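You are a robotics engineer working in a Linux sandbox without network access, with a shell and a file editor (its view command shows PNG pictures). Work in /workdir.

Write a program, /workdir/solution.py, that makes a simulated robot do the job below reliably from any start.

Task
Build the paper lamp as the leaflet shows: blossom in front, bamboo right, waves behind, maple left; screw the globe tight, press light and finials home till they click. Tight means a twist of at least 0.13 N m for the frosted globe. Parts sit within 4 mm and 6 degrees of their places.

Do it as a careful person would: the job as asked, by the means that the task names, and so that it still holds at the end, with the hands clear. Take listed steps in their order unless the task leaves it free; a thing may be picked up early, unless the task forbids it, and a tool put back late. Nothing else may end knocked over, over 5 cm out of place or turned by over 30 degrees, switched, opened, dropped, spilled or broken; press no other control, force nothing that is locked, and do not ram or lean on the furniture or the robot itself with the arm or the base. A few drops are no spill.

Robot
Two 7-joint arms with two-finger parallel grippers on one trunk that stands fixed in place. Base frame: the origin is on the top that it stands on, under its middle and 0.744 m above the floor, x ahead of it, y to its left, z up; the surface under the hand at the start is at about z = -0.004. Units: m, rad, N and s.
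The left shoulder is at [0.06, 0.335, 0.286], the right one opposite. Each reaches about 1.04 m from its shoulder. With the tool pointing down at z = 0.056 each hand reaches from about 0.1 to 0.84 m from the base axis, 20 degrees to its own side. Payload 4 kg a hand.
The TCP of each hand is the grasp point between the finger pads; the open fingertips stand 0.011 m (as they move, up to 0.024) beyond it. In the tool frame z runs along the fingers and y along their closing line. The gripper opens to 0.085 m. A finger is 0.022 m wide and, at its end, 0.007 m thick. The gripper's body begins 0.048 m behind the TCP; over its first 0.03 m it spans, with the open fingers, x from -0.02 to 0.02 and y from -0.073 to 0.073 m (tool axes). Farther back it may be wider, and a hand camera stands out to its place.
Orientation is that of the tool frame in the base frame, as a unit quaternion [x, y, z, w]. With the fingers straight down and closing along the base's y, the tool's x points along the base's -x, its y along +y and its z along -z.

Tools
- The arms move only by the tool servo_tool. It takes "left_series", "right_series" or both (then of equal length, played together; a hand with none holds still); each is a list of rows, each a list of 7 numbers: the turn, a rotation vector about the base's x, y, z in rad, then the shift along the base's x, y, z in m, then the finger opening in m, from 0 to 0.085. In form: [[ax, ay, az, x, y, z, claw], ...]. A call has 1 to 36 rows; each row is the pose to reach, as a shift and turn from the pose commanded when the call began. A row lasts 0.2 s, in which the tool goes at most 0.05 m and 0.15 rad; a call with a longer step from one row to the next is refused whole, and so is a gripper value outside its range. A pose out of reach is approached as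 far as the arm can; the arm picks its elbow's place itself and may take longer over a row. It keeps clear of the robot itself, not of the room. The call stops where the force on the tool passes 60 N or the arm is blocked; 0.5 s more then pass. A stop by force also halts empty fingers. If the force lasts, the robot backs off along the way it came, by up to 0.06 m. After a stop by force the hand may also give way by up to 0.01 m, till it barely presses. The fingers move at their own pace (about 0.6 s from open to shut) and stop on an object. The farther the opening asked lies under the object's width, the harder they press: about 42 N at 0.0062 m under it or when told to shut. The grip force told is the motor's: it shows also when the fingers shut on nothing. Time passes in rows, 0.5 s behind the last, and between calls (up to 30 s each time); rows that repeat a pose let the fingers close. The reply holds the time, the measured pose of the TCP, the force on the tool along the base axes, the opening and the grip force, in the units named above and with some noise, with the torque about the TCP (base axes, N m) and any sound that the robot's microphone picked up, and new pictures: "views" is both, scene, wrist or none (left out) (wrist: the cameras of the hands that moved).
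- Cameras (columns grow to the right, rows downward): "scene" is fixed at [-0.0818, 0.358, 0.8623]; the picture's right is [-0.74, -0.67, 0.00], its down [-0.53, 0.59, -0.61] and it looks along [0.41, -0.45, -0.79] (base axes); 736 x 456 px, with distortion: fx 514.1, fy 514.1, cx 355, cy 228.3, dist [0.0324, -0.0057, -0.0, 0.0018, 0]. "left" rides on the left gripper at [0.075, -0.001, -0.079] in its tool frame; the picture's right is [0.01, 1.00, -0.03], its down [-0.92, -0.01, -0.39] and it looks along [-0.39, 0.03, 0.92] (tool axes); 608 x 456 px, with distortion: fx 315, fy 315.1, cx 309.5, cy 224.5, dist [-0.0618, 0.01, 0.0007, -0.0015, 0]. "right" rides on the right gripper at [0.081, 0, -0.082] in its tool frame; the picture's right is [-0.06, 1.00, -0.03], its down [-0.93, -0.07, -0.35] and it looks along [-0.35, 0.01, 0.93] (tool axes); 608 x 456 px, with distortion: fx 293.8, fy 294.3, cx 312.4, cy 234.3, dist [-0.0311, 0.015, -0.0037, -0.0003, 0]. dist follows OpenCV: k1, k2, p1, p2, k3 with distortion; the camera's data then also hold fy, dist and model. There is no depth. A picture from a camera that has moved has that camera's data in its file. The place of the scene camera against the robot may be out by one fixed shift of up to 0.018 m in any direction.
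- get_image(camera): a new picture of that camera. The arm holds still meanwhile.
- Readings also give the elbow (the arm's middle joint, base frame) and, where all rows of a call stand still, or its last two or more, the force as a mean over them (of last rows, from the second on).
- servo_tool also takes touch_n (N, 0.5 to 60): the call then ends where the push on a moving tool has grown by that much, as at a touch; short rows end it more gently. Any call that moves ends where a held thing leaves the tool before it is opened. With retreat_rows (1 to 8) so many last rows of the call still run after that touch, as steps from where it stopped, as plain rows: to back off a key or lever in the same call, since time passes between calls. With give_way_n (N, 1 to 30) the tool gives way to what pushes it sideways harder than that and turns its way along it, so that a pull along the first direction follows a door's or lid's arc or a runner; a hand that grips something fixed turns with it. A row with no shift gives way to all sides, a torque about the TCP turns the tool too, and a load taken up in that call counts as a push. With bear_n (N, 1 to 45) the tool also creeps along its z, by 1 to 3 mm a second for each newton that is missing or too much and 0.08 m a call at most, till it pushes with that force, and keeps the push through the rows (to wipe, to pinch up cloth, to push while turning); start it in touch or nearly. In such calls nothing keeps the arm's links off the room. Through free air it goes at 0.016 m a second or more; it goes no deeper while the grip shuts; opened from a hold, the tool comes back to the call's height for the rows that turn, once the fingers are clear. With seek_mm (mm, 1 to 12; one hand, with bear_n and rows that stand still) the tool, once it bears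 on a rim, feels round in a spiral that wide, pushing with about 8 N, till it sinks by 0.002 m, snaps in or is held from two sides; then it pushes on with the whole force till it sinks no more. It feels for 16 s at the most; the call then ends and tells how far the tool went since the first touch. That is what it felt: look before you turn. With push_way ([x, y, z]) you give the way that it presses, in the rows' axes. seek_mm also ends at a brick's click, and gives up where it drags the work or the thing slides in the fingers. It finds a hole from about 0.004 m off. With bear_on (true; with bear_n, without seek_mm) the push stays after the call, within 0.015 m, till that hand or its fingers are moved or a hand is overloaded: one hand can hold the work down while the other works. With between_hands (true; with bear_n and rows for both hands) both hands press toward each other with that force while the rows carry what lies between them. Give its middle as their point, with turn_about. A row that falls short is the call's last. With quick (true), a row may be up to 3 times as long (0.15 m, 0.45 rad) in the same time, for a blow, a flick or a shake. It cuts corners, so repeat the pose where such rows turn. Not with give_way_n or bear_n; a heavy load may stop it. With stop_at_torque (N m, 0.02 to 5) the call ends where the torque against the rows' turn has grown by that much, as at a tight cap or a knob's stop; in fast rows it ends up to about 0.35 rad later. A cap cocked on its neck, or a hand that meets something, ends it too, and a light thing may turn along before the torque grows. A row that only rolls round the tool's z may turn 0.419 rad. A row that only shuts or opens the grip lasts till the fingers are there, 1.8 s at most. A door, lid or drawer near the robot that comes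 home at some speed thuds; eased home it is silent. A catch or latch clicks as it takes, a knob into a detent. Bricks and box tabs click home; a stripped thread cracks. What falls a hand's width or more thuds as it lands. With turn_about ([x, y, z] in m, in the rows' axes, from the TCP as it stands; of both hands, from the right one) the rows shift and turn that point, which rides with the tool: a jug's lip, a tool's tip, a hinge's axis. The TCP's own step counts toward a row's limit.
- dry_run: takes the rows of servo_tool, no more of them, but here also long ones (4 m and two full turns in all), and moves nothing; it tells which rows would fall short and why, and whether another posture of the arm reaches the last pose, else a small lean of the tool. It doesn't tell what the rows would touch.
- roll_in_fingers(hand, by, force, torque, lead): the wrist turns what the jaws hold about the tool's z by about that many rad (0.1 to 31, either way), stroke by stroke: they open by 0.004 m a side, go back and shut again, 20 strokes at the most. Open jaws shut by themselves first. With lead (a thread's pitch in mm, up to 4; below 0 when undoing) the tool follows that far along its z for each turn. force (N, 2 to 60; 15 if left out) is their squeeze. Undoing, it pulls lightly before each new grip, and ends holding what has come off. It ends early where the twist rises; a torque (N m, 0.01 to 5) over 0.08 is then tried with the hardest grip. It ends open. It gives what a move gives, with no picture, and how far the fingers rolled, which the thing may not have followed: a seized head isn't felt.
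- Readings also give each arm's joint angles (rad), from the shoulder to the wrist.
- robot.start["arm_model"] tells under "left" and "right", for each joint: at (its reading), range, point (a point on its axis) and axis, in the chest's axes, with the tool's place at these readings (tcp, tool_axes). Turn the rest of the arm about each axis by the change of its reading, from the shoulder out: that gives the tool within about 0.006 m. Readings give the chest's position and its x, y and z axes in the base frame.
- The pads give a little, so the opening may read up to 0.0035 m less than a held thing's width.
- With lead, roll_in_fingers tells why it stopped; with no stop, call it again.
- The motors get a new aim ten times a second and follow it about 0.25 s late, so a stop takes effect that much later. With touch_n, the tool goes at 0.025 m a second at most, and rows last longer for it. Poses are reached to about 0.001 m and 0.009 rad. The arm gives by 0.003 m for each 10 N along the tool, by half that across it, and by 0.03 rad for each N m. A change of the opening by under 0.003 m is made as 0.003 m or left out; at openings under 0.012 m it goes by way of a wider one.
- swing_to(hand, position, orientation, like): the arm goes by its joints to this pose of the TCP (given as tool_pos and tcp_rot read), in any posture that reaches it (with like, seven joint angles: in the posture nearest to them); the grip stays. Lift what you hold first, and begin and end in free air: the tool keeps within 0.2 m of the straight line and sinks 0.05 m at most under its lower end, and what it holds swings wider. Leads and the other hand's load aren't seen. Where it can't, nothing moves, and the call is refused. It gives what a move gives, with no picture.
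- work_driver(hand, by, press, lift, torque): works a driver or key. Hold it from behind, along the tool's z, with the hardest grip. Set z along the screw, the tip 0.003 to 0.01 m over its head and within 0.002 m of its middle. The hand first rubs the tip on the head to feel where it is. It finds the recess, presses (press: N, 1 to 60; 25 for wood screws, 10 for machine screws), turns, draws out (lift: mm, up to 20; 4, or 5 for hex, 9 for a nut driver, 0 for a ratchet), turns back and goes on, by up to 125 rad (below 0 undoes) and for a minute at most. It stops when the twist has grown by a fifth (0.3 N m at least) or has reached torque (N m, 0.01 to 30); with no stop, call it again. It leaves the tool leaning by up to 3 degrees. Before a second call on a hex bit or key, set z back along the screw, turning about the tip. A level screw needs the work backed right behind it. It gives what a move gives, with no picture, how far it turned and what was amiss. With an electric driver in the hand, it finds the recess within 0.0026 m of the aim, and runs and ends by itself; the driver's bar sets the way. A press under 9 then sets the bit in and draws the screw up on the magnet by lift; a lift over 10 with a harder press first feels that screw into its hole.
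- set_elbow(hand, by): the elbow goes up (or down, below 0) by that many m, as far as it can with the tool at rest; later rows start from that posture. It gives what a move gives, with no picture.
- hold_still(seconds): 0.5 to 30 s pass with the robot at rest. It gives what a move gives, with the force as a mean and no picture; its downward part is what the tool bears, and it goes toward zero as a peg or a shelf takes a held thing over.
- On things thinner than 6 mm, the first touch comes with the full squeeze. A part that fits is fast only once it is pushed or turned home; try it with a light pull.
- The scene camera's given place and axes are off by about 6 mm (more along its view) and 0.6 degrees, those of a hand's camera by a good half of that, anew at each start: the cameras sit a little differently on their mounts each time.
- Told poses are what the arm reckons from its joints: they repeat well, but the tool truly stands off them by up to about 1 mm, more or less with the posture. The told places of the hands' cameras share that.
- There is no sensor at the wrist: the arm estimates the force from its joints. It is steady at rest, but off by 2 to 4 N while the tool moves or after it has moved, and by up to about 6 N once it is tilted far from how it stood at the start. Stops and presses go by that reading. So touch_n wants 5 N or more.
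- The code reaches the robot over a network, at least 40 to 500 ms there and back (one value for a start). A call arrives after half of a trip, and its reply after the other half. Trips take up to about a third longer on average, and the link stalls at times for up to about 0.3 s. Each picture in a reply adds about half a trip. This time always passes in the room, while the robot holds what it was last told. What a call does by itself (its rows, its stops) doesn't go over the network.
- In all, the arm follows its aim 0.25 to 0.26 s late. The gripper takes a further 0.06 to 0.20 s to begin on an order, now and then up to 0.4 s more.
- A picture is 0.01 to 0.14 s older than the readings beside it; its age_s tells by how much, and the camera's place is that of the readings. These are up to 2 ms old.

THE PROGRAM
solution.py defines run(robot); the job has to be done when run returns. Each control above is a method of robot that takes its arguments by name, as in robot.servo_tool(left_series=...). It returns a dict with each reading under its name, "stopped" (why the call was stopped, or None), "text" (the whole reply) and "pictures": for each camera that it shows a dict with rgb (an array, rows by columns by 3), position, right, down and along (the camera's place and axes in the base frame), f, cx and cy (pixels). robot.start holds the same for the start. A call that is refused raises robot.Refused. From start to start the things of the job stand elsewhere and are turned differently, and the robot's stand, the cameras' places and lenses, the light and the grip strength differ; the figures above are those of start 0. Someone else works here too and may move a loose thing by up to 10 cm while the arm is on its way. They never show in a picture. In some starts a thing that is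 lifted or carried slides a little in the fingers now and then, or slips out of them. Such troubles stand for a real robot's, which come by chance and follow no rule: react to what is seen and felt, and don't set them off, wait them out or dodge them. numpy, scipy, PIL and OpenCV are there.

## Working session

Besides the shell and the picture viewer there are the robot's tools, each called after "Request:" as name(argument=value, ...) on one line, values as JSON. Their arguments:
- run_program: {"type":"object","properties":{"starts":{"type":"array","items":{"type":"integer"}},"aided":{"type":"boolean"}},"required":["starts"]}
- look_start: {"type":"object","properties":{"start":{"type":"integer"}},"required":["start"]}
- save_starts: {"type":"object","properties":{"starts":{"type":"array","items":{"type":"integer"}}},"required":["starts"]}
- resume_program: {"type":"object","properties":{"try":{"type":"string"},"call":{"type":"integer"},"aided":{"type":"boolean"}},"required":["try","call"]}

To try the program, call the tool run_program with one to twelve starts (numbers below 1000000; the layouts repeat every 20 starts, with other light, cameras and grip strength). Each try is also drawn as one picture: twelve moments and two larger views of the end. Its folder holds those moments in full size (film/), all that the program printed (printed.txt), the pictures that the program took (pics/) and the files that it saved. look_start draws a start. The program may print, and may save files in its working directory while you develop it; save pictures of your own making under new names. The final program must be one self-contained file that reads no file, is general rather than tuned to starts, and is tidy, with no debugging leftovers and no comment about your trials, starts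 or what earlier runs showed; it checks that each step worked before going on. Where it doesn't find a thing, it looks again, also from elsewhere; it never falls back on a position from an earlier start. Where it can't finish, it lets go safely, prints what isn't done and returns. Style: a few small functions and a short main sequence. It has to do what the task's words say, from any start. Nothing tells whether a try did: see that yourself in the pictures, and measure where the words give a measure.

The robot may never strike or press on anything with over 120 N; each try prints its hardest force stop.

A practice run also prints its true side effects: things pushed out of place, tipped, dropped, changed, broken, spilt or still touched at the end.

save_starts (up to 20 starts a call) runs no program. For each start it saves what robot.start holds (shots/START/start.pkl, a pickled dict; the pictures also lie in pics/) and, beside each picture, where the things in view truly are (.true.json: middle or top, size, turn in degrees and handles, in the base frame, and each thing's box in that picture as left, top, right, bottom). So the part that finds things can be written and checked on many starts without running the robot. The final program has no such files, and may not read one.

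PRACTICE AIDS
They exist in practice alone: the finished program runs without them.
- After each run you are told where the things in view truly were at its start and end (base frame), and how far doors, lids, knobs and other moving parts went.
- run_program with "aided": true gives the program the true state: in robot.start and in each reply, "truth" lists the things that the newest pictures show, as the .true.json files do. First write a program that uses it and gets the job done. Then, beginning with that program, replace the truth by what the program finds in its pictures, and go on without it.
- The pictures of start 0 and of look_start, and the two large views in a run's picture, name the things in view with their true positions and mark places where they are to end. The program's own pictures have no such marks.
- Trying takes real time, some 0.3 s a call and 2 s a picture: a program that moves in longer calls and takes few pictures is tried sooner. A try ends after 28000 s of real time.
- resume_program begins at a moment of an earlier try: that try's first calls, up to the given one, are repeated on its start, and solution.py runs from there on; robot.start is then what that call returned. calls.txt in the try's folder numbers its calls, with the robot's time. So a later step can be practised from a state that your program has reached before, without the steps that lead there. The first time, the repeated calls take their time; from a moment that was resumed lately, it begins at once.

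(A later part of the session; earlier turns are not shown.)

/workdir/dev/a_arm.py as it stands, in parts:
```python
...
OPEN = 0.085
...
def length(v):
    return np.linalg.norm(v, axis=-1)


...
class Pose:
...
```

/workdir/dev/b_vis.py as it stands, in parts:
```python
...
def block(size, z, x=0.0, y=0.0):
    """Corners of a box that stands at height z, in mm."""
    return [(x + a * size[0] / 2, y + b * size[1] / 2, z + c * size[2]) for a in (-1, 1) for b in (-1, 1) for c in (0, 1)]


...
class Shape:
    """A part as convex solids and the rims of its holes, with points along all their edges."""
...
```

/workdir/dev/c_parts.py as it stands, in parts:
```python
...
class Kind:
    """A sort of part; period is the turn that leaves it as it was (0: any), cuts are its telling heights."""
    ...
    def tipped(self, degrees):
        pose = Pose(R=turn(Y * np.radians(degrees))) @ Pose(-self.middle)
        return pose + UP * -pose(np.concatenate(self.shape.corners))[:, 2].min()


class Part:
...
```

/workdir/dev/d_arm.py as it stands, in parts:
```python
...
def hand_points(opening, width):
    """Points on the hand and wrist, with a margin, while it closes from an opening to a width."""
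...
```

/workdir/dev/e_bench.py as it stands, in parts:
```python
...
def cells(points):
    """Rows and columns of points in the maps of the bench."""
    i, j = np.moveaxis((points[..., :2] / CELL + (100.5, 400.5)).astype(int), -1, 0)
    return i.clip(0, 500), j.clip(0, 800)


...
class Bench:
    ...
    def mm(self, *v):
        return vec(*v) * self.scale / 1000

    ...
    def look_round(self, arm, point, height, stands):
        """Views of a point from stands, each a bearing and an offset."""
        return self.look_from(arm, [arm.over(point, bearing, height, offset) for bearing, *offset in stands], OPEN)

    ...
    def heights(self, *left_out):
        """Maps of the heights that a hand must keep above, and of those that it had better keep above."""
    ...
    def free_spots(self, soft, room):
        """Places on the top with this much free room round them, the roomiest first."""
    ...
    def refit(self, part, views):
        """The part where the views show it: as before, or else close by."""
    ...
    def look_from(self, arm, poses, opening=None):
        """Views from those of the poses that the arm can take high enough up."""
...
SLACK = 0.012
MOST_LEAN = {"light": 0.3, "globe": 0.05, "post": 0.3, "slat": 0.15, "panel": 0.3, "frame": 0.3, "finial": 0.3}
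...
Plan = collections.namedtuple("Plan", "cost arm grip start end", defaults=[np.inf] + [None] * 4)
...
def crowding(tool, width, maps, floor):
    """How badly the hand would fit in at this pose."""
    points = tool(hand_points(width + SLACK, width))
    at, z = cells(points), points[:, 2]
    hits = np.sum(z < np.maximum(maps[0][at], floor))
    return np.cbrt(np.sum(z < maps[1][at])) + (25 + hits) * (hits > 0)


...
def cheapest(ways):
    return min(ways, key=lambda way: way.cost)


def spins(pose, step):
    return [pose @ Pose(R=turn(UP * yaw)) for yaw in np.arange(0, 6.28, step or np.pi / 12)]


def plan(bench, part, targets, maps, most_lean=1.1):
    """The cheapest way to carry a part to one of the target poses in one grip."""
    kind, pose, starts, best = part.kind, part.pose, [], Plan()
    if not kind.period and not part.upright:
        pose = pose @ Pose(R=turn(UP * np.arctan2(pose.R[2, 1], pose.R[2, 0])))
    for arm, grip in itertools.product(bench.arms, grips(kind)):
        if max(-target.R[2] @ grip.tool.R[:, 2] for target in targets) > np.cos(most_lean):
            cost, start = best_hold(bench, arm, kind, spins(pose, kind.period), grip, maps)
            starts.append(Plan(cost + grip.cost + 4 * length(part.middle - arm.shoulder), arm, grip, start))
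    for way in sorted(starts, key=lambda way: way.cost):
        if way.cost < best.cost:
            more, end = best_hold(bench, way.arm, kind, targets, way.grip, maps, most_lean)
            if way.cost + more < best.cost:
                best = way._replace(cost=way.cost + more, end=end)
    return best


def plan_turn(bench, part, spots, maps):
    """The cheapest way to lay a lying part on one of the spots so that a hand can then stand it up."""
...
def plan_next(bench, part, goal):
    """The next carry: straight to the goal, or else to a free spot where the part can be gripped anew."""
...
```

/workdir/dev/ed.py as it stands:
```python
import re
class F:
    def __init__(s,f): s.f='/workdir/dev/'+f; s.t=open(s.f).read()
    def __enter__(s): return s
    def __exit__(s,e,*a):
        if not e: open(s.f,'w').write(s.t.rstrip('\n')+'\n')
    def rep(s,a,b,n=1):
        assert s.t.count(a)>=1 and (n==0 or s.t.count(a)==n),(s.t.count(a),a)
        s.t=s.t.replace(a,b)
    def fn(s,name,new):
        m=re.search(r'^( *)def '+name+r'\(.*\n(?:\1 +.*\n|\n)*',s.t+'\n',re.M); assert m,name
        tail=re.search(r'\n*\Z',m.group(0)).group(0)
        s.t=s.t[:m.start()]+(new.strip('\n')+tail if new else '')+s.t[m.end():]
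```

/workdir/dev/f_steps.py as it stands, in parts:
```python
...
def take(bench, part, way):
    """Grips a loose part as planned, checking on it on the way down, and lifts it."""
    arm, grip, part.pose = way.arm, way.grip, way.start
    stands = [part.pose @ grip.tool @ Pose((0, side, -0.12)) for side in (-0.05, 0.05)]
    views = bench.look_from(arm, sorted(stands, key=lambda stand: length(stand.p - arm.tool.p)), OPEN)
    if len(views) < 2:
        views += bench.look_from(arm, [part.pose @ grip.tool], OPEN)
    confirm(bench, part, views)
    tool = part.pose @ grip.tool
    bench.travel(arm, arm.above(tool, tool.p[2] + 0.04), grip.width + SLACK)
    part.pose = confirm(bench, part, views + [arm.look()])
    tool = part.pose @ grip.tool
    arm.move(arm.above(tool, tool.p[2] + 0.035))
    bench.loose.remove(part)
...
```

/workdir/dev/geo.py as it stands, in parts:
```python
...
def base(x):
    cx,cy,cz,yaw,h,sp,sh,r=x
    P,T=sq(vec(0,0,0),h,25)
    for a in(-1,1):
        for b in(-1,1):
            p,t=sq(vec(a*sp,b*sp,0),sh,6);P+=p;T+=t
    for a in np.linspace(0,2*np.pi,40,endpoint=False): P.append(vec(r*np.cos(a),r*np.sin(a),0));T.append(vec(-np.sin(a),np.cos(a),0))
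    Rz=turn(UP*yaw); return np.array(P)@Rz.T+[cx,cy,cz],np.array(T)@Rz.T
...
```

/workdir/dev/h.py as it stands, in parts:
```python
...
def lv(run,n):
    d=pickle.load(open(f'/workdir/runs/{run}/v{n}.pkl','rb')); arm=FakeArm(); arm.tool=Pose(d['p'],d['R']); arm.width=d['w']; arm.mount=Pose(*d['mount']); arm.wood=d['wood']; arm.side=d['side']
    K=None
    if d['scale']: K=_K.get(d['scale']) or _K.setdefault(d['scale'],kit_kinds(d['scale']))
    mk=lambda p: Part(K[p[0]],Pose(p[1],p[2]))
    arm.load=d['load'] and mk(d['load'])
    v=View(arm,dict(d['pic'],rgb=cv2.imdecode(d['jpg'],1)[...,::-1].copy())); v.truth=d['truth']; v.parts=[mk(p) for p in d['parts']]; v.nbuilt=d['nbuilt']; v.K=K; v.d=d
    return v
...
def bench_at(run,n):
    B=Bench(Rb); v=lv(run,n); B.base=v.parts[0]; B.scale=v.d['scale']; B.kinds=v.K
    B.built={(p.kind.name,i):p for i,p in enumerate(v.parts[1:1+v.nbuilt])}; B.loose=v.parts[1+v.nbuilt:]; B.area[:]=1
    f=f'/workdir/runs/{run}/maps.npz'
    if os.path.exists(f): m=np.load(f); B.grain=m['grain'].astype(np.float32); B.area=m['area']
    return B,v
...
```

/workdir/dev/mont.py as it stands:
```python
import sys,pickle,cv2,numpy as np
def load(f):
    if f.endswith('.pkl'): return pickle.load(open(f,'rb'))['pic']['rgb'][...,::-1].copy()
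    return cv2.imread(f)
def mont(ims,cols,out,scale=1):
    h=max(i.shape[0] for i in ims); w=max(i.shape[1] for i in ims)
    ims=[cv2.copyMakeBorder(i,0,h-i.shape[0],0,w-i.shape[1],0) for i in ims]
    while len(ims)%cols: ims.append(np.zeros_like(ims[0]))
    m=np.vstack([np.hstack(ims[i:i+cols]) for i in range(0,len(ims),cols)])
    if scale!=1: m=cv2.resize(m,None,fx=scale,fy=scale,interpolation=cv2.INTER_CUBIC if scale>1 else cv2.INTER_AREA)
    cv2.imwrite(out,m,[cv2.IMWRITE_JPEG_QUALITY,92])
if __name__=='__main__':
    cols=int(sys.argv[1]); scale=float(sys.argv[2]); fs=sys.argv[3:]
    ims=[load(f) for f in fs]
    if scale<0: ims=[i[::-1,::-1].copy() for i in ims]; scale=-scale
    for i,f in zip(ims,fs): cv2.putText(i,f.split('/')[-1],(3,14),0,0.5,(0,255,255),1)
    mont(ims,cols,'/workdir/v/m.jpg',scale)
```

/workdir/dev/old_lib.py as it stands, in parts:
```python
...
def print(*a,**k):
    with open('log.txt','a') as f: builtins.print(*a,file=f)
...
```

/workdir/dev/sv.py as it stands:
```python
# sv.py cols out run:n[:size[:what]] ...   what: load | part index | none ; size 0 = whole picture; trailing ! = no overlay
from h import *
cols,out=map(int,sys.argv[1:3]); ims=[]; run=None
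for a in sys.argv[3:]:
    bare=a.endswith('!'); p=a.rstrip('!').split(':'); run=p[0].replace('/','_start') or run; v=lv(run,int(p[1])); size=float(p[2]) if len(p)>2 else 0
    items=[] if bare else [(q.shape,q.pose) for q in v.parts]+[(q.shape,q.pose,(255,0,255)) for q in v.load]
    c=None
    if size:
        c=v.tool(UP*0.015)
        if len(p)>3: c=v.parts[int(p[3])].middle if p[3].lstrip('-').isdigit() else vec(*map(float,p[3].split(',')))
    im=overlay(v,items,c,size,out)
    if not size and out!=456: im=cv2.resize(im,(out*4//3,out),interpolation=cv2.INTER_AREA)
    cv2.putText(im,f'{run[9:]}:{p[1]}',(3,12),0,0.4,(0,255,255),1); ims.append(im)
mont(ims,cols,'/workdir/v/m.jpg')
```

View /workdir/runs/026_start422/film.png

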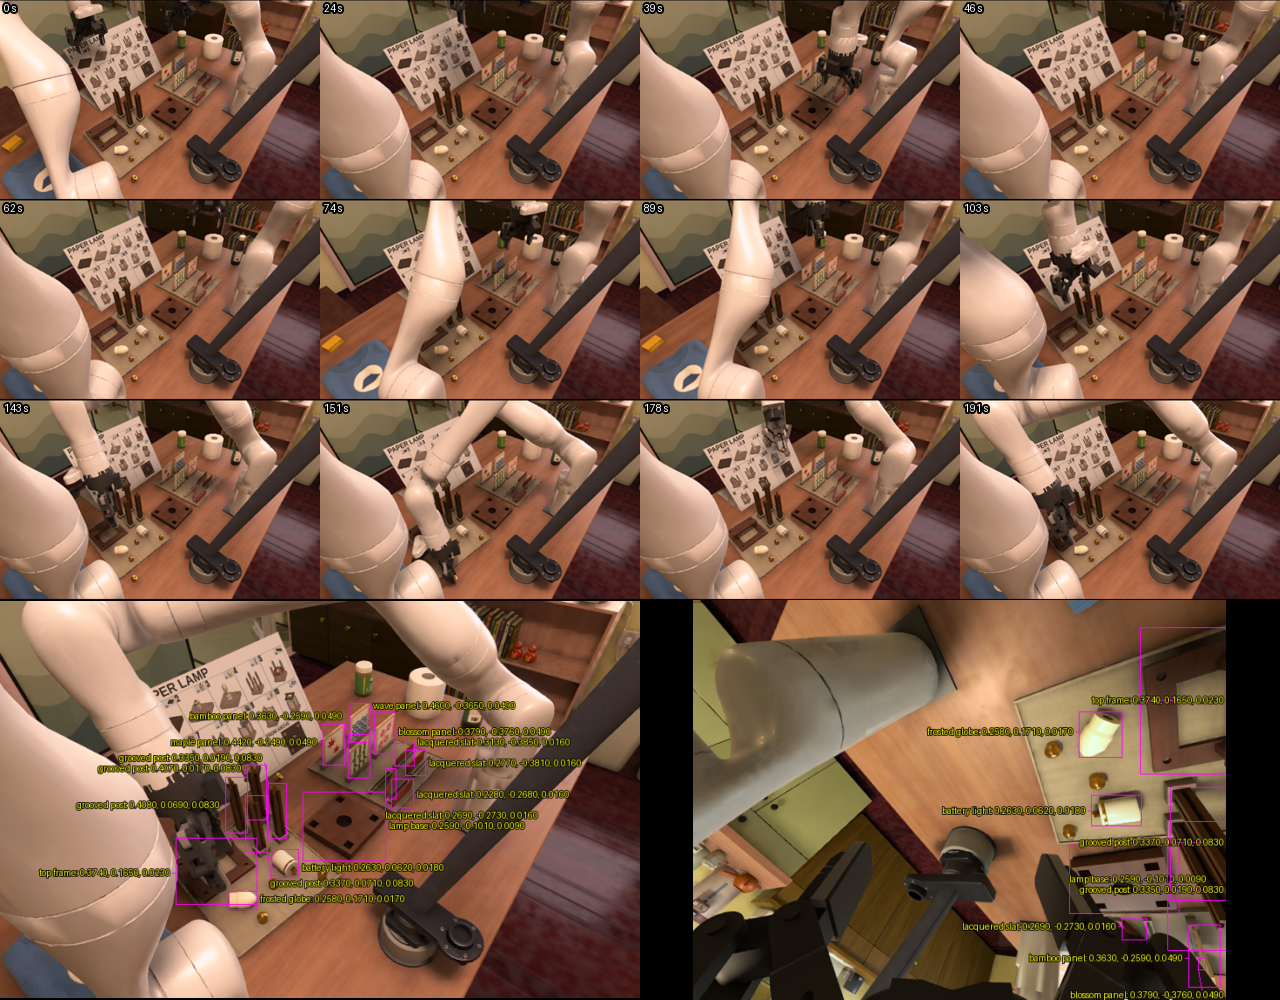

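```bash
cd /workdir/dev; cat > t_chain.py <<'E'
from h import *
def brk(kind,pose,g,maps):
    pts=(pose@g.tool)(hand_points(g.width+SLACK,g.width)); at,z=cells(pts),pts[:,2]; fl=pose(np.concatenate(kind.shape.corners))[:,2].min()+.0003
    return f"lean{np.degrees(np.arccos(min(1,-(pose@g.tool).R[2,2]))):.0f} hard{np.sum(z<maps[0][at])} floor{np.sum(z<fl)} soft{np.sum(z<maps[1][at])}/{(maps[1][at]-z).max()*1000:.0f}"
def show(B,p):
  maps=B.heights(p); goal=B.base.pose@Pose(B.mm(50,50,175)); old=p.pose
  for i in range(5):
    t=time.time(); w=plan_next(B,p,goal)
    if not w.arm: print('none'); break
    print(round(w.cost,1),w.arm.side,w.grip.tool.R[:,2],round(w.grip.cost,1),brk(p.kind,w.start,w.grip,maps),'to',w.end.p,brk(p.kind,w.end,w.grip,maps),f'{time.time()-t:.0f}s'); p.pose=w.end
    if np.allclose(w.end.p,goal.p): break
  p.pose=old; print()
if __name__=='__main__':
  B,v=bench_at('025_start422',181); vs=[lv('025_start422',n) for n in (180,181)]
  p=B.loose[0]; s=B.refit(p,vs); show(B,p); p.pose=s.pose; print(B.scale); show(B,p)
  B,v=bench_at('026_start422',18); show(B,B.loose[-1])
  B,v=bench_at('025_start319',168); show(B,B.loose[0])
E
OPENBLAS_NUM_THREADS=1 python3 t_chain.py
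```

```text
29.2 right [-0.99  0.   -0.13] 0.0 lean8 hard0 floor0 soft434/18 to [ 0.46 -0.12  0.01] lean7 hard0 floor0 soft0/-7 8s
19.0 right [ 0.71  0.   -0.71] 2.5 lean45 hard0 floor0 soft0/-6 to [ 0.38 -0.14  0.  ] lean45 hard0 floor0 soft29/7 1s
8.2 right [ 0.13  0.   -0.99] 0.0 lean8 hard0 floor0 soft0/-7 to [ 0.3  -0.05  0.16] lean8 hard0 floor0 soft150/17 1s

0.9531470921029908
44.1 right [-0.71  0.    0.71] 2.5 lean11 hard0 floor0 soft470/27 to [ 0.46 -0.14  0.01] lean45 hard0 floor0 soft491/69 7s
19.0 right [ 0.71  0.   -0.71] 2.5 lean45 hard0 floor0 soft0/-6 to [ 0.38 -0.14  0.  ] lean45 hard0 floor0 soft29/7 1s
8.2 right [ 0.13  0.   -0.99] 0.0 lean8 hard0 floor0 soft0/-7 to [ 0.3  -0.05  0.16] lean8 hard0 floor0 soft150/17 1s

85.6 right [-0.71  0.    0.71] 2.5 lean21 hard5 floor2 soft464/21 to [ 0.47 -0.13  0.01] lean45 hard0 floor0 soft5370/181 8s
21.7 left [ 0.71  0.   -0.71] 2.5 lean45 hard0 floor0 soft0/-6 to [ 0.41 -0.1   0.  ] lean45 hard0 floor0 soft141/32 1s
2.0 right [ 0.  0. -1.] 0.0 lean0 hard0 floor0 soft0/-9 to [ 0.3  -0.05  0.16] lean0 hard0 floor0 soft0/-140 0s

23.4 right [ 0.61  0.   -0.79] 2.5 lean38 hard0 floor0 soft499/19 to [0.12 0.19 0.  ] lean37 hard0 floor0 soft0/-8 2s
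8.8 right [ 0.13  0.   -0.99] 0.0 lean7 hard0 floor0 soft0/-7 to [0.33 0.03 0.16] lean8 hard0 floor0 soft151/17 0s
```

```bash
cd /workdir/dev; python3 - <<'E'
from ed import F
with F('e_bench.py') as f:
    f.rep("""    hits = np.sum(z < np.maximum(maps[0][at], floor))
    return np.cbrt(np.sum(z < maps[1][at])) + (25 + hits) * (hits > 0)
""","""    hits, risk = np.sum(z < np.maximum(maps[0][at], floor)), np.maximum(maps[1][at] - z, 0)
    return np.cbrt(np.sum(risk > 0)) + (risk.max() / 0.03)**2 + (25 + hits) * (hits > 0)
""")
    f.fn("plan_next",'''
def plan_aside(bench, part, spots, maps, tilt=0, end_maps=None):
    """The cheapest way to carry a part to one of the spots and leave it there with a tilt."""
    targets = [pose @ part.kind.tipped(tilt) for spot in spots for pose in spins(Pose(spot), np.pi / 8)]
    way = plan(bench, part, targets, maps, end_maps=end_maps) if spots else Plan()
    return way._replace(cost=way.cost + (40 if tilt else 5))


def plan_next(bench, part, goal):
    """The next carry: straight to the goal, or else to a free spot where the part can be gripped anew."""
    kind, maps = part.kind, bench.heights(part)
    ways = [plan(bench, part, spins(goal, kind.period), maps, MOST_LEAN[kind.name])]
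    spots = bench.free_spots(maps[1], kind.shape.size[0] / 2)
    if ways[0].cost > 20:
        ways.append(plan_aside(bench, part, spots, maps))
    if cheapest(ways).cost > 35 and not part.upright:
        ways.append(plan_turn(bench, part, spots, maps))
    if cheapest(ways).cost > 50 and not part.upright:
        ways.append(plan_aside(bench, part, spots, maps, np.degrees(np.arccos(part.pose.R[2, 2]))))
    return cheapest(ways)
''')
    f.rep("def plan(bench, part, targets, maps, most_lean=1.1):","def plan(bench, part, targets, maps, most_lean=1.1, end_maps=None):")
    f.rep("way.grip, maps, most_lean)","way.grip, end_maps or maps, most_lean)")
E
OPENBLAS_NUM_THREADS=1 python3 t_chain.py; python3 sv.py 6 250 025/306:205:0.06:0.284,0.135,0.011! 025/306:206:0.06:0.284,0.135,0.011! 025/306:207:0.06:0.284,0.135,0.011! 025/306:209:0.06:0.482,0.046,0.005! 025/306:210:0.06:0.482,0.046,0.005! 025/306:211:0.06:0.482,0.046,0.005! 025/306:213:0.06:0.447,0.005,0.005! 025/306:214:0.06:0.447,0.005,0.005! 025/306:215:0.06:0.447,0.005,0.005! 026/319:17:0.06:0.087,0.274,0.005! 026/319:18:0.06:0.087,0.274,0.005! 026/319:19:0.06:0.087,0.274,0.005!
```

```text
29.6 right [-0.99  0.   -0.13] 0.0 lean8 hard0 floor0 soft434/18 to [ 0.46 -0.12  0.01] lean7 hard0 floor0 soft0/-7 7s
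19.0 right [ 0.71  0.   -0.71] 2.5 lean45 hard0 floor0 soft0/-6 to [ 0.38 -0.14  0.  ] lean45 hard0 floor0 soft29/7 1s
8.5 right [ 0.13  0.   -0.99] 0.0 lean8 hard0 floor0 soft0/-7 to [ 0.3  -0.05  0.16] lean8 hard0 floor0 soft150/17 1s

0.9531470921029908
50.2 right [-0.71  0.    0.71] 2.5 lean11 hard0 floor0 soft470/27 to [ 0.46 -0.14  0.01] lean45 hard0 floor0 soft491/69 7s
19.0 right [ 0.71  0.   -0.71] 2.5 lean45 hard0 floor0 soft0/-6 to [ 0.38 -0.14  0.  ] lean45 hard0 floor0 soft29/7 1s
8.5 right [ 0.13  0.   -0.99] 0.0 lean8 hard0 floor0 soft0/-7 to [ 0.3  -0.05  0.16] lean8 hard0 floor0 soft150/17 1s

108.0 right [-0.87  0.    0.5 ] 2.5 lean30 hard27 floor16 soft954/88 to [ 0.46 -0.06  0.01] lean30 hard0 floor0 soft159/44 8s
19.8 right [ 0.71  0.   -0.71] 2.5 lean45 hard0 floor0 soft0/-2 to [ 0.15 -0.03  0.  ] lean45 hard0 floor0 soft46/15 1s
1.7 right [ 0.  0. -1.] 0.0 lean0 hard0 floor0 soft0/-9 to [ 0.3  -0.05  0.16] lean0 hard0 floor0 soft0/-140 0s

23.8 right [ 0.61  0.   -0.79] 2.5 lean38 hard0 floor0 soft499/19 to [0.12 0.19 0.  ] lean37 hard0 floor0 soft0/-8 2s
9.1 right [ 0.13  0.   -0.99] 0.0 lean7 hard0 floor0 soft0/-7 to [0.33 0.03 0.16] lean8 hard0 floor0 soft151/17 1s
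```

View /workdir/v/m.jpg

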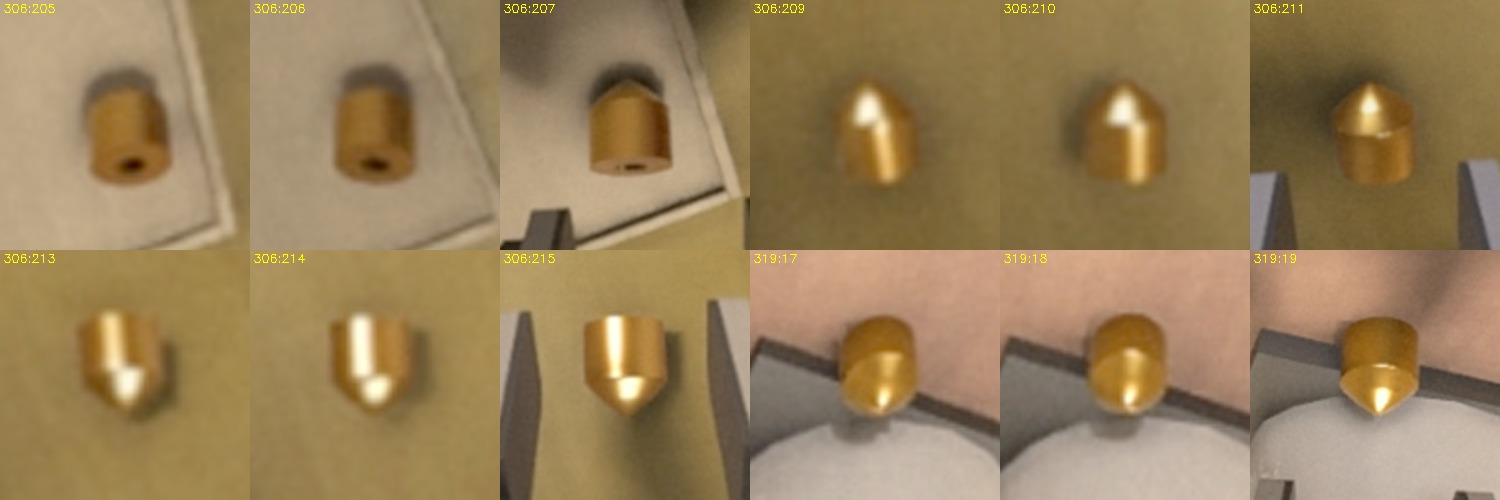

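```bash
cd /workdir/dev; python3 - <<'E'
from ed import F
with F('f_steps.py') as f:
    f.rep("""    views = bench.look_from(arm, sorted(stands, key=lambda stand: length(stand.p - arm.tool.p)), OPEN)
""","""    ambiguous = part.kind.name == "finial" and not (part.upright and stands[0].R[2, 2] < -0.95)
    views = bench.look_round(arm, part.middle, 0.2, [(1.1, 0, 0), (3.1, 0, 0), (5.1, 0, 0)]) if ambiguous else []
    views += bench.look_from(arm, sorted(stands, key=lambda stand: length(stand.p - arm.tool.p)), OPEN)
""")
E
cat > t_tmp.py <<'E'
from t_chain import *
cv2.setNumThreads(1)
seen=set(); R=[]
for r in RUNS[::-1]:
    k=int(r[9:])%20
    if k not in seen and r[:3]!='026': seen.add(k); R.append(r)
for run in sorted(R,key=lambda r:int(r[9:])%20)[int(sys.argv[1])::2]:
    n=next(n for n in range(10,20) if any(p.kind.name=='post' for p in lv(run,n).parts)); B,v=bench_at(run,n); b=B.base.pose
    lamp=Part(Kind('lamp',0,Shape(B.scale,[block((118,118,182),0)]),None,1),b); out=run[9:]; t=time.time()
    for p in [p for p in B.loose if p.kind.name=='slat']:
        now=B.heights(p); B.holders=[lamp]; later=B.heights(*[q for q in B.loose if q.kind.name in('slat','post','light','globe')]); both=B.heights(p); B.holders=[]
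        spots=B.free_spots(both[1],.045)
        c=plan_aside(B,p,spots,later).cost
        out+=f' {c:.0f}'
        if c>30: w=plan_aside(B,p,spots,now,end_maps=both); out+=f' (now {w.cost:.0f} {p.middle} '+(f'{w.arm.side} {brk(p.kind,w.start,w.grip,now)} {w.end.p}' if w.arm else '')+')'
    print(out,f'{time.time()-t:.0f}s',flush=True)
E
export OPENBLAS_NUM_THREADS=1; python3 t_tmp.py 0 > /tmp/o0 & python3 t_tmp.py 1; wait; cat /tmp/o0
```

```text
401 7 7 38 (now 38 [ 0.41 -0.26  0.01] right lean38 hard0 floor0 soft2012/97 [ 0.42  0.08 -0.  ]) 48 (now 17 [ 0.35 -0.16  0.01] right lean30 hard0 floor0 soft21/21 [ 0.42  0.08 -0.  ]) 2s
303 10 8 7 8 1s
405 7 7 7 9 1s
407 65 (now 16 [ 0.34 -0.26  0.02] right lean23 hard0 floor0 soft23/17 [ 0.39 -0.08  0.  ]) 7 29 8 2s
409 76 (now 88 [ 0.23 -0.4   0.01] right lean22 hard13 floor0 soft1395/128 [ 0.41 -0.12 -0.  ]) 45 (now 58 [ 0.18 -0.39  0.01] right lean37 hard0 floor0 soft1953/138 [ 0.41 -0.12 -0.  ]) inf (now 13 [ 0.18 -0.27  0.01] left lean22 hard0 floor0 soft9/1 [ 0.41 -0.17 -0.  ]) 52 (now 19 [ 0.23 -0.28  0.01] left lean30 hard0 floor0 soft47/23 [ 0.41 -0.17 -0.  ]) 2s
311 11 52 (now 18 [ 0.3  -0.41  0.02] right lean38 hard0 floor0 soft25/20 [ 0.15 -0.09  0.  ]) 7 7 3s
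313 7 7 7 7 1s
315 7 7 46 (now 16 [ 0.34 -0.31  0.01] right lean30 hard0 floor0 soft6/10 [ 0.26 -0.07 -0.  ]) 9 2s
317 66 (now 48 [ 0.42 -0.29  0.02] right lean45 hard2 floor0 soft36/41 [ 0.42 -0.02  0.  ]) 7 7 25 2s
319 7 9 48 (now 18 [ 0.34 -0.21  0.01] right lean30 hard0 floor0 soft32/23 [ 0.12  0.19 -0.  ]) 8 2s
300 8 7 48 (now 17 [ 0.35 -0.25  0.02] right lean37 hard0 floor0 soft10/1 [0.43 0.03 0.  ]) 7 2s
422 8 8 27 9 1s
404 11 14 9 24 1s
306 14 8 44 (now 15 [ 0.31 -0.16  0.02] right lean23 hard0 floor0 soft15/13 [0.45 0.01 0.  ]) 7 2s
308 7 12 45 (now 20 [ 0.28 -0.42  0.01] left lean30 hard0 floor0 soft45/23 [ 0.46 -0.28 -0.  ]) 7 2s
310 7 10 8 10 1s
312 10 8 7 10 2s
314 25 44 (now 17 [ 0.34 -0.13  0.01] right lean37 hard0 floor0 soft10/1 [ 0.12  0.19 -0.  ]) 7 8 2s
316 8 8 7 10 2s
318 7 7 7 66 (now 17 [ 0.41 -0.26  0.02] right lean37 hard0 floor0 soft1/25 [ 0.22 -0.14  0.  ]) 2s
```

```bash
cd /workdir/dev; grep -h "PLAN slat" ../runs/02[1235]*/log.txt | awk '{print int($8)}' | sort -n | uniq -c | tail -12 | tr '\n' ';'; echo; sed -i 's/B.holders=\[lamp\]/B.holders=[Part(B.kinds["post"],b@Pose(B.mm(50*x,50*y,10))) for x,y in CORNERS]/' t_tmp.py; export OPENBLAS_NUM_THREADS=1; python3 t_tmp.py 0 > /tmp/o0 & python3 t_tmp.py 1 | grep now; wait; grep now /tmp/o0
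```

```text
      1 49;      1 53;      1 54;      1 58;      1 62;      1 63;      1 64;      1 66;      1 69;      1 114;      1 130;      1 140;
401 7 7 38 (now 38 [ 0.41 -0.26  0.01] right lean38 hard0 floor0 soft2012/97 [ 0.42  0.08 -0.  ]) 48 (now 17 [ 0.35 -0.16  0.01] right lean30 hard0 floor0 soft21/21 [ 0.42  0.08 -0.  ]) 2s
407 65 (now 16 [ 0.34 -0.26  0.02] right lean23 hard0 floor0 soft23/17 [ 0.39 -0.08  0.  ]) 7 29 8 2s
409 76 (now 88 [ 0.23 -0.4   0.01] right lean22 hard13 floor0 soft1395/128 [ 0.41 -0.12 -0.  ]) 45 (now 58 [ 0.18 -0.39  0.01] right lean37 hard0 floor0 soft1953/138 [ 0.41 -0.12 -0.  ]) 137 (now 13 [ 0.18 -0.27  0.01] left lean22 hard0 floor0 soft9/1 [ 0.41 -0.17 -0.  ]) 45 (now 19 [ 0.23 -0.28  0.01] left lean30 hard0 floor0 soft47/23 [ 0.41 -0.17 -0.  ]) 2s
311 11 50 (now 18 [ 0.3  -0.41  0.02] right lean38 hard0 floor0 soft25/20 [ 0.15 -0.09  0.  ]) 7 7 3s
315 7 7 45 (now 16 [ 0.34 -0.31  0.01] right lean30 hard0 floor0 soft6/10 [ 0.26 -0.07 -0.  ]) 9 2s
317 66 (now 48 [ 0.42 -0.29  0.02] right lean45 hard2 floor0 soft36/41 [ 0.42 -0.02  0.  ]) 7 7 25 2s
319 7 9 48 (now 18 [ 0.34 -0.21  0.01] right lean30 hard0 floor0 soft32/23 [ 0.12  0.19 -0.  ]) 8 2s
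300 8 7 48 (now 17 [ 0.35 -0.25  0.02] right lean37 hard0 floor0 soft10/1 [0.43 0.03 0.  ]) 7 2s
306 14 8 44 (now 15 [ 0.31 -0.16  0.02] right lean23 hard0 floor0 soft15/13 [0.45 0.01 0.  ]) 7 2s
308 7 12 45 (now 20 [ 0.28 -0.42  0.01] left lean30 hard0 floor0 soft45/23 [ 0.46 -0.28 -0.  ]) 7 2s
314 25 44 (now 17 [ 0.34 -0.13  0.01] right lean37 hard0 floor0 soft10/1 [ 0.12  0.19 -0.  ]) 7 8 3s
318 7 7 7 65 (now 17 [ 0.41 -0.26  0.02] right lean37 hard0 floor0 soft1/25 [ 0.22 -0.14  0.  ]) 2s
```

```bash
cd /workdir/dev; grep "PLAN slat" ../runs/02[1235]*/log.txt | awk '$8>22 || $NF+0<0.03' | sed 's/..\/runs\///; s/_start/\//; s/\/log.txt:/ /' | cut -c1-140; ./lg 025/407 | awk '$2>="#82" && $2<="#86" && length($2)==3' | tail -14
```

```text
021/206 741 #83 PLAN slat [0.309 -0.159 0.017] 13.047 right [0.0 0.0 -1.0] 3.000 -> [0.448 0.006 0.001]
021/206 838 #94 PLAN slat [0.317 -0.282 0.017] 15.113 right [-0.4 0.0 -0.9] 3.000 -> [0.448 0.006 0.001]
021/212 829 #79 PLAN slat [0.338 -0.266 0.013] 47.209 right [-0.4 0.0 -0.9] 3.000 -> [0.434 -0.026 -0.002]
021/213 735 #80 PLAN slat [0.248 -0.062 0.020] 13.517 right [0.0 0.0 -1.0] 3.000 -> [0.428 0.096 0.004]
021/214 629 #83 PLAN slat [0.361 -0.253 0.014] 21.819 right [-0.5 0.0 -0.9] 3.000 -> [0.120 0.184 -0.001]
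021/214 731 #94 PLAN slat [0.340 -0.133 0.014] 42.522 right [0.3 0.0 -1.0] 3.000 -> [0.170 0.042 -0.001]
021/215 763 #87 PLAN slat [0.342 -0.311 0.013] 44.375 right [-0.4 0.0 -0.9] 3.000 -> [0.260 -0.068 -0.002]
021/217 813 #84 PLAN slat [0.452 -0.391 0.018] 22.265 right [-0.5 0.0 -0.9] 3.000 -> [0.464 -0.052 0.003]
021/217 888 #95 PLAN slat [0.415 -0.286 0.018] 66.910 right [0.3 0.0 -1.0] 3.000 -> [0.464 -0.052 0.003]
021/218 728 #87 PLAN slat [0.409 -0.255 0.020] 69.195 right [-0.3 0.0 -1.0] 3.000 -> [0.496 -0.064 0.005]
022/211 780 #78 PLAN slat [0.236 -0.423 0.018] 11.430 right [0.3 0.0 -1.0] 3.000 -> [0.420 -0.242 0.003]
022/211 858 #89 PLAN slat [0.304 -0.406 0.018] 46.134 right [0.3 0.0 -1.0] 3.000 -> [0.420 -0.242 0.003]
022/300 779 #86 PLAN slat [0.347 -0.247 0.017] 48.607 right [0.4 0.0 -0.9] 3.000 -> [0.442 -0.070 0.002]
022/301 755 #80 PLAN slat [0.406 -0.263 0.014] 27.659 right [-0.6 0.0 -0.8] 3.000 -> [0.416 0.080 0.000]
022/301 845 #91 PLAN slat [0.348 -0.159 0.014] 45.973 right [-0.4 0.0 -0.9] 3.000 -> [0.436 0.034 0.000]
022/302 942 #99 PLAN slat [0.276 -0.381 0.016] 9.527 right [-0.4 0.0 -0.9] 0.000 -> [0.418 -0.100 0.001]
022/302 1025 #110 PLAN slat [0.313 -0.385 0.016] 22.224 right [-0.5 0.0 -0.9] 3.000 -> [0.418 -0.100 0.001]
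022/303 934 #91 PLAN slat [0.243 -0.379 0.023] 10.225 left [0.3 0.0 -1.0] 0.000 -> [0.488 -0.084 0.006]
022/304 666 #73 PLAN slat [0.198 -0.222 0.018] 11.710 left [-0.3 0.0 -1.0] 0.000 -> [0.384 -0.056 0.003]
022/304 761 #84 PLAN slat [0.208 -0.351 0.018] 22.535 right [-0.7 0.0 -0.7] 3.000 -> [0.384 -0.056 0.003]
022/304 825 #88 PLAN slat [0.207 -0.349 0.018] 22.452 right [-0.7 0.0 -0.7] 3.000 -> [0.384 -0.056 0.003]
022/307 669 #79 PLAN slat [0.380 -0.386 0.017] 22.617 right [-0.5 0.0 -0.9] 3.000 -> [0.388 -0.074 0.002]
022/307 750 #90 PLAN slat [0.335 -0.263 0.017] 58.976 right [0.4 0.0 -0.9] 3.000 -> [0.388 -0.074 0.002]
022/308 844 #95 PLAN slat [0.233 -0.418 0.012] 11.429 right [0.3 0.0 -1.0] 3.000 -> [0.466 -0.164 -0.002]
022/308 911 #106 PLAN slat [0.284 -0.416 0.012] 44.226 right [0.3 0.0 -1.0] 3.000 -> [0.466 -0.164 -0.002]
022/309 621 #66 PLAN slat [0.177 -0.390 0.011] 24.065 right [0.6 0.0 -0.8] 0.000 -> [0.408 -0.114 -0.003]
022/309 722 #77 PLAN slat [0.225 -0.401 0.012] 30.552 right [0.6 0.0 -0.8] 3.000 -> [0.408 -0.114 -0.003]
022/309 808 #88 PLAN slat [0.231 -0.281 0.011] 53.850 left [-0.1 0.0 -1.0] 3.000 -> [0.408 -0.114 -0.003]
022/309 903 #99 PLAN slat [0.180 -0.274 0.011] 114.074 left [0.3 0.0 -1.0] 3.000 -> [0.408 -0.114 -0.003]
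022/319 803 #92 PLAN slat [0.308 -0.333 0.014] 8.569 right [-0.3 0.0 -1.0] 0.000 -> [0.432 0.028 -0.000]
022/319 890 #103 PLAN slat [0.344 -0.210 0.014] 47.223 right [-0.3 0.0 -1.0] 3.000 -> [0.432 0.028 -0.000]
023/300 716 #78 PLAN slat [0.346 -0.247 0.017] 47.560 right [-0.4 0.0 -0.9] 3.000 -> [0.436 -0.018 0.002]
023/302 827 #90 PLAN slat [0.276 -0.381 0.017] 8.479 right [-0.3 0.0 -1.0] 0.000 -> [0.418 -0.100 0.002]
023/302 898 #101 PLAN slat [0.313 -0.386 0.017] 22.263 right [-0.5 0.0 -0.9] 3.000 -> [0.418 -0.100 0.002]
023/303 931 #91 PLAN slat [0.244 -0.379 0.023] 10.224 left [0.3 0.0 -1.0] 0.000 -> [0.488 -0.106 0.006]
023/307 634 #79 PLAN slat [0.380 -0.386 0.018] 22.633 right [-0.5 0.0 -0.9] 3.000 -> [0.388 -0.076 0.002]
023/307 708 #90 PLAN slat [0.335 -0.263 0.017] 54.882 right [0.0 0.0 -1.0] 0.000 -> [0.225 -0.098 0.094]
023/308 700 #84 PLAN slat [0.233 -0.419 0.012] 11.430 right [0.3 0.0 -1.0] 3.000 -> [0.466 -0.164 -0.001]
023/308 778 #95 PLAN slat [0.285 -0.415 0.012] 44.300 right [0.3 0.0 -1.0] 3.000 -> [0.466 -0.164 -0.001]
023/311 693 #77 PLAN slat [0.235 -0.423 0.018] 11.427 right [0.3 0.0 -1.0] 3.000 -> [0.420 -0.242 0.003]
023/311 779 #90 PLAN slat [0.304 -0.406 0.017] 49.514 left [-0.4 0.0 -0.9] 3.000 -> [0.154 0.012 0.003]
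023/313 719 #79 PLAN slat [0.250 -0.062 0.020] 41.010 right [0.1 0.0 -1.0] 3.000 -> [0.426 0.098 0.004]
023/314 674 #76 PLAN slat [0.362 -0.252 0.014] 21.931 right [-0.5 0.0 -0.9] 3.000 -> [0.120 0.188 -0.001]
023/314 724 #80 PLAN slat [0.120 0.188 0.008] 9.496 right [0.3 0.0 -1.0] 0.000 -> [0.460 0.028 -0.001]
023/314 824 #91 PLAN slat [0.340 -0.131 0.014] 43.905 right [-0.4 0.0 -0.9] 3.000 -> [0.120 0.188 -0.001]
023/315 765 #96 PLAN slat [0.341 -0.311 0.014] 44.295 right [-0.4 0.0 -0.9] 3.000 -> [0.260 -0.070 -0.002]
023/319 846 #84 PLAN slat [0.308 -0.334 0.014] 8.570 right [-0.3 0.0 -1.0] 0.000 -> [0.432 0.028 -0.000]
023/319 994 #103 PLAN slat [0.344 -0.210 0.014] 47.330 right [-0.3 0.0 -1.0] 3.000 -> [0.432 0.028 -0.001]
025/302 851 #90 PLAN slat [0.276 -0.381 0.016] 8.481 right [-0.3 0.0 -1.0] 0.000 -> [0.418 -0.100 0.002]
025/302 927 #101 PLAN slat [0.313 -0.386 0.016] 22.177 right [-0.5 0.0 -0.9] 3.000 -> [0.418 -0.100 0.002]
025/306 772 #86 PLAN slat [0.317 -0.282 0.018] 14.267 right [-0.3 0.0 -1.0] 3.000 -> [0.446 0.006 0.002]
025/306 858 #97 PLAN slat [0.309 -0.159 0.018] 39.976 right [-0.1 0.0 -1.0] 0.000 -> [0.288 0.063 0.095]
025/317 790 #84 PLAN slat [0.452 -0.390 0.018] 21.944 right [-0.5 0.0 -0.9] 3.000 -> [0.462 -0.046 0.003]
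025/317 862 #95 PLAN slat [0.415 -0.285 0.018] 63.963 right [-0.6 0.0 -0.8] 3.000 -> [0.490 -0.004 0.003]
025/317 900 #103 PLAN slat [0.399 -0.249 0.018] 12.710 right [-0.1 0.0 -1.0] 3.000 -> [0.462 -0.046 0.003]
025/318 739 #86 PLAN slat [0.408 -0.255 0.021] 64.064 right [-0.3 0.0 -1.0] 3.000 -> [0.492 -0.048 0.005]
025/319 876 #88 PLAN slat [0.307 -0.334 0.014] 8.569 right [-0.3 0.0 -1.0] 0.000 -> [0.432 0.032 -0.000]
025/319 963 #99 PLAN slat [0.344 -0.210 0.014] 47.195 right [-0.3 0.0 -1.0] 3.000 -> [0.432 0.032 -0.000]
025/401 780 #87 PLAN slat [0.406 -0.263 0.015] 27.633 right [-0.6 0.0 -0.8] 3.000 -> [0.416 0.082 -0.000]
025/401 871 #98 PLAN slat [0.348 -0.159 0.014] 46.103 right [-0.4 0.0 -0.9] 3.000 -> [0.436 0.036 -0.000]
025/404 734 #73 PLAN slat [0.198 -0.222 0.019] 11.917 left [-0.3 0.0 -1.0] 0.000 -> [0.386 -0.042 0.003]
025/404 843 #84 PLAN slat [0.208 -0.350 0.020] 22.406 right [-0.7 0.0 -0.7] 3.000 -> [0.386 -0.042 0.003]
025/407 703 #78 PLAN slat [0.381 -0.385 0.016] 22.786 right [-0.5 0.0 -0.9] 3.000 -> [0.388 -0.078 0.002]
025/407 808 #98 PLAN slat [0.336 -0.262 0.016] 62.555 right [0.5 0.0 -0.9] 3.000 -> [0.368 -0.124 0.002]
025/409 636 #60 PLAN slat [0.177 -0.390 0.011] 23.923 right [0.6 0.0 -0.8] 0.000 -> [0.408 -0.116 -0.003]
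025/409 739 #71 PLAN slat [0.226 -0.402 0.011] 30.507 right [0.6 0.0 -0.8] 3.000 -> [0.408 -0.116 -0.003]
025/409 826 #82 PLAN slat [0.232 -0.281 0.011] 44.111 right [-0.4 0.0 -0.9] 3.000 -> [0.408 -0.116 -0.003]
025/409 903 #93 PLAN slat [0.181 -0.274 0.011] 130.225 left [0.3 0.0 -1.0] 3.000 -> [0.408 -0.116 -0.003]
025/409 947 #95 PLAN slat [0.181 -0.274 0.011] 140.225 left [0.3 0.0 -1.0] 3.000 -> [0.408 -0.116 -0.003]
025/422 894 #90 PLAN slat [0.277 -0.381 0.016] 8.484 right [-0.3 0.0 -1.0] 0.000 -> [0.416 -0.100 0.001]
025/422 975 #101 PLAN slat [0.314 -0.385 0.016] 22.182 right [-0.5 0.0 -0.9] 3.000 -> [0.416 -0.100 0.001]
728 #82   load slat [-1.1 .0 -.1] err[-.662 .698 .291]
732 #82    > r [.425 -.093 .035] F [2.1 -.7 .5] TOUCH
737 #82 PLAN slat [.388 -.078 .010] 2.012 right [.0 .0 -1.0] .000 -> [.282 -.132 .094]
740 #84 refit slat .646 [.660 -.375 -.194] .658 [.8 -.5 -.5] True err[-.134 -.304 -.214]
742 #85 refit slat .644 [.554 -.094 -.242] .661 [.562 -.124 -.560] True err[-.241 -.023 -.262]
749 #85    > r [.388 -.078 .062] F [.600 .600 .400] STOP the held thing left the tool
749 #85 MISHAP the slat slipped out of the fingers
749 #86 END [(' slat', [.396, -.062, -.003], 90)]
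749 #86 STEP ('slat', 'waves')
```

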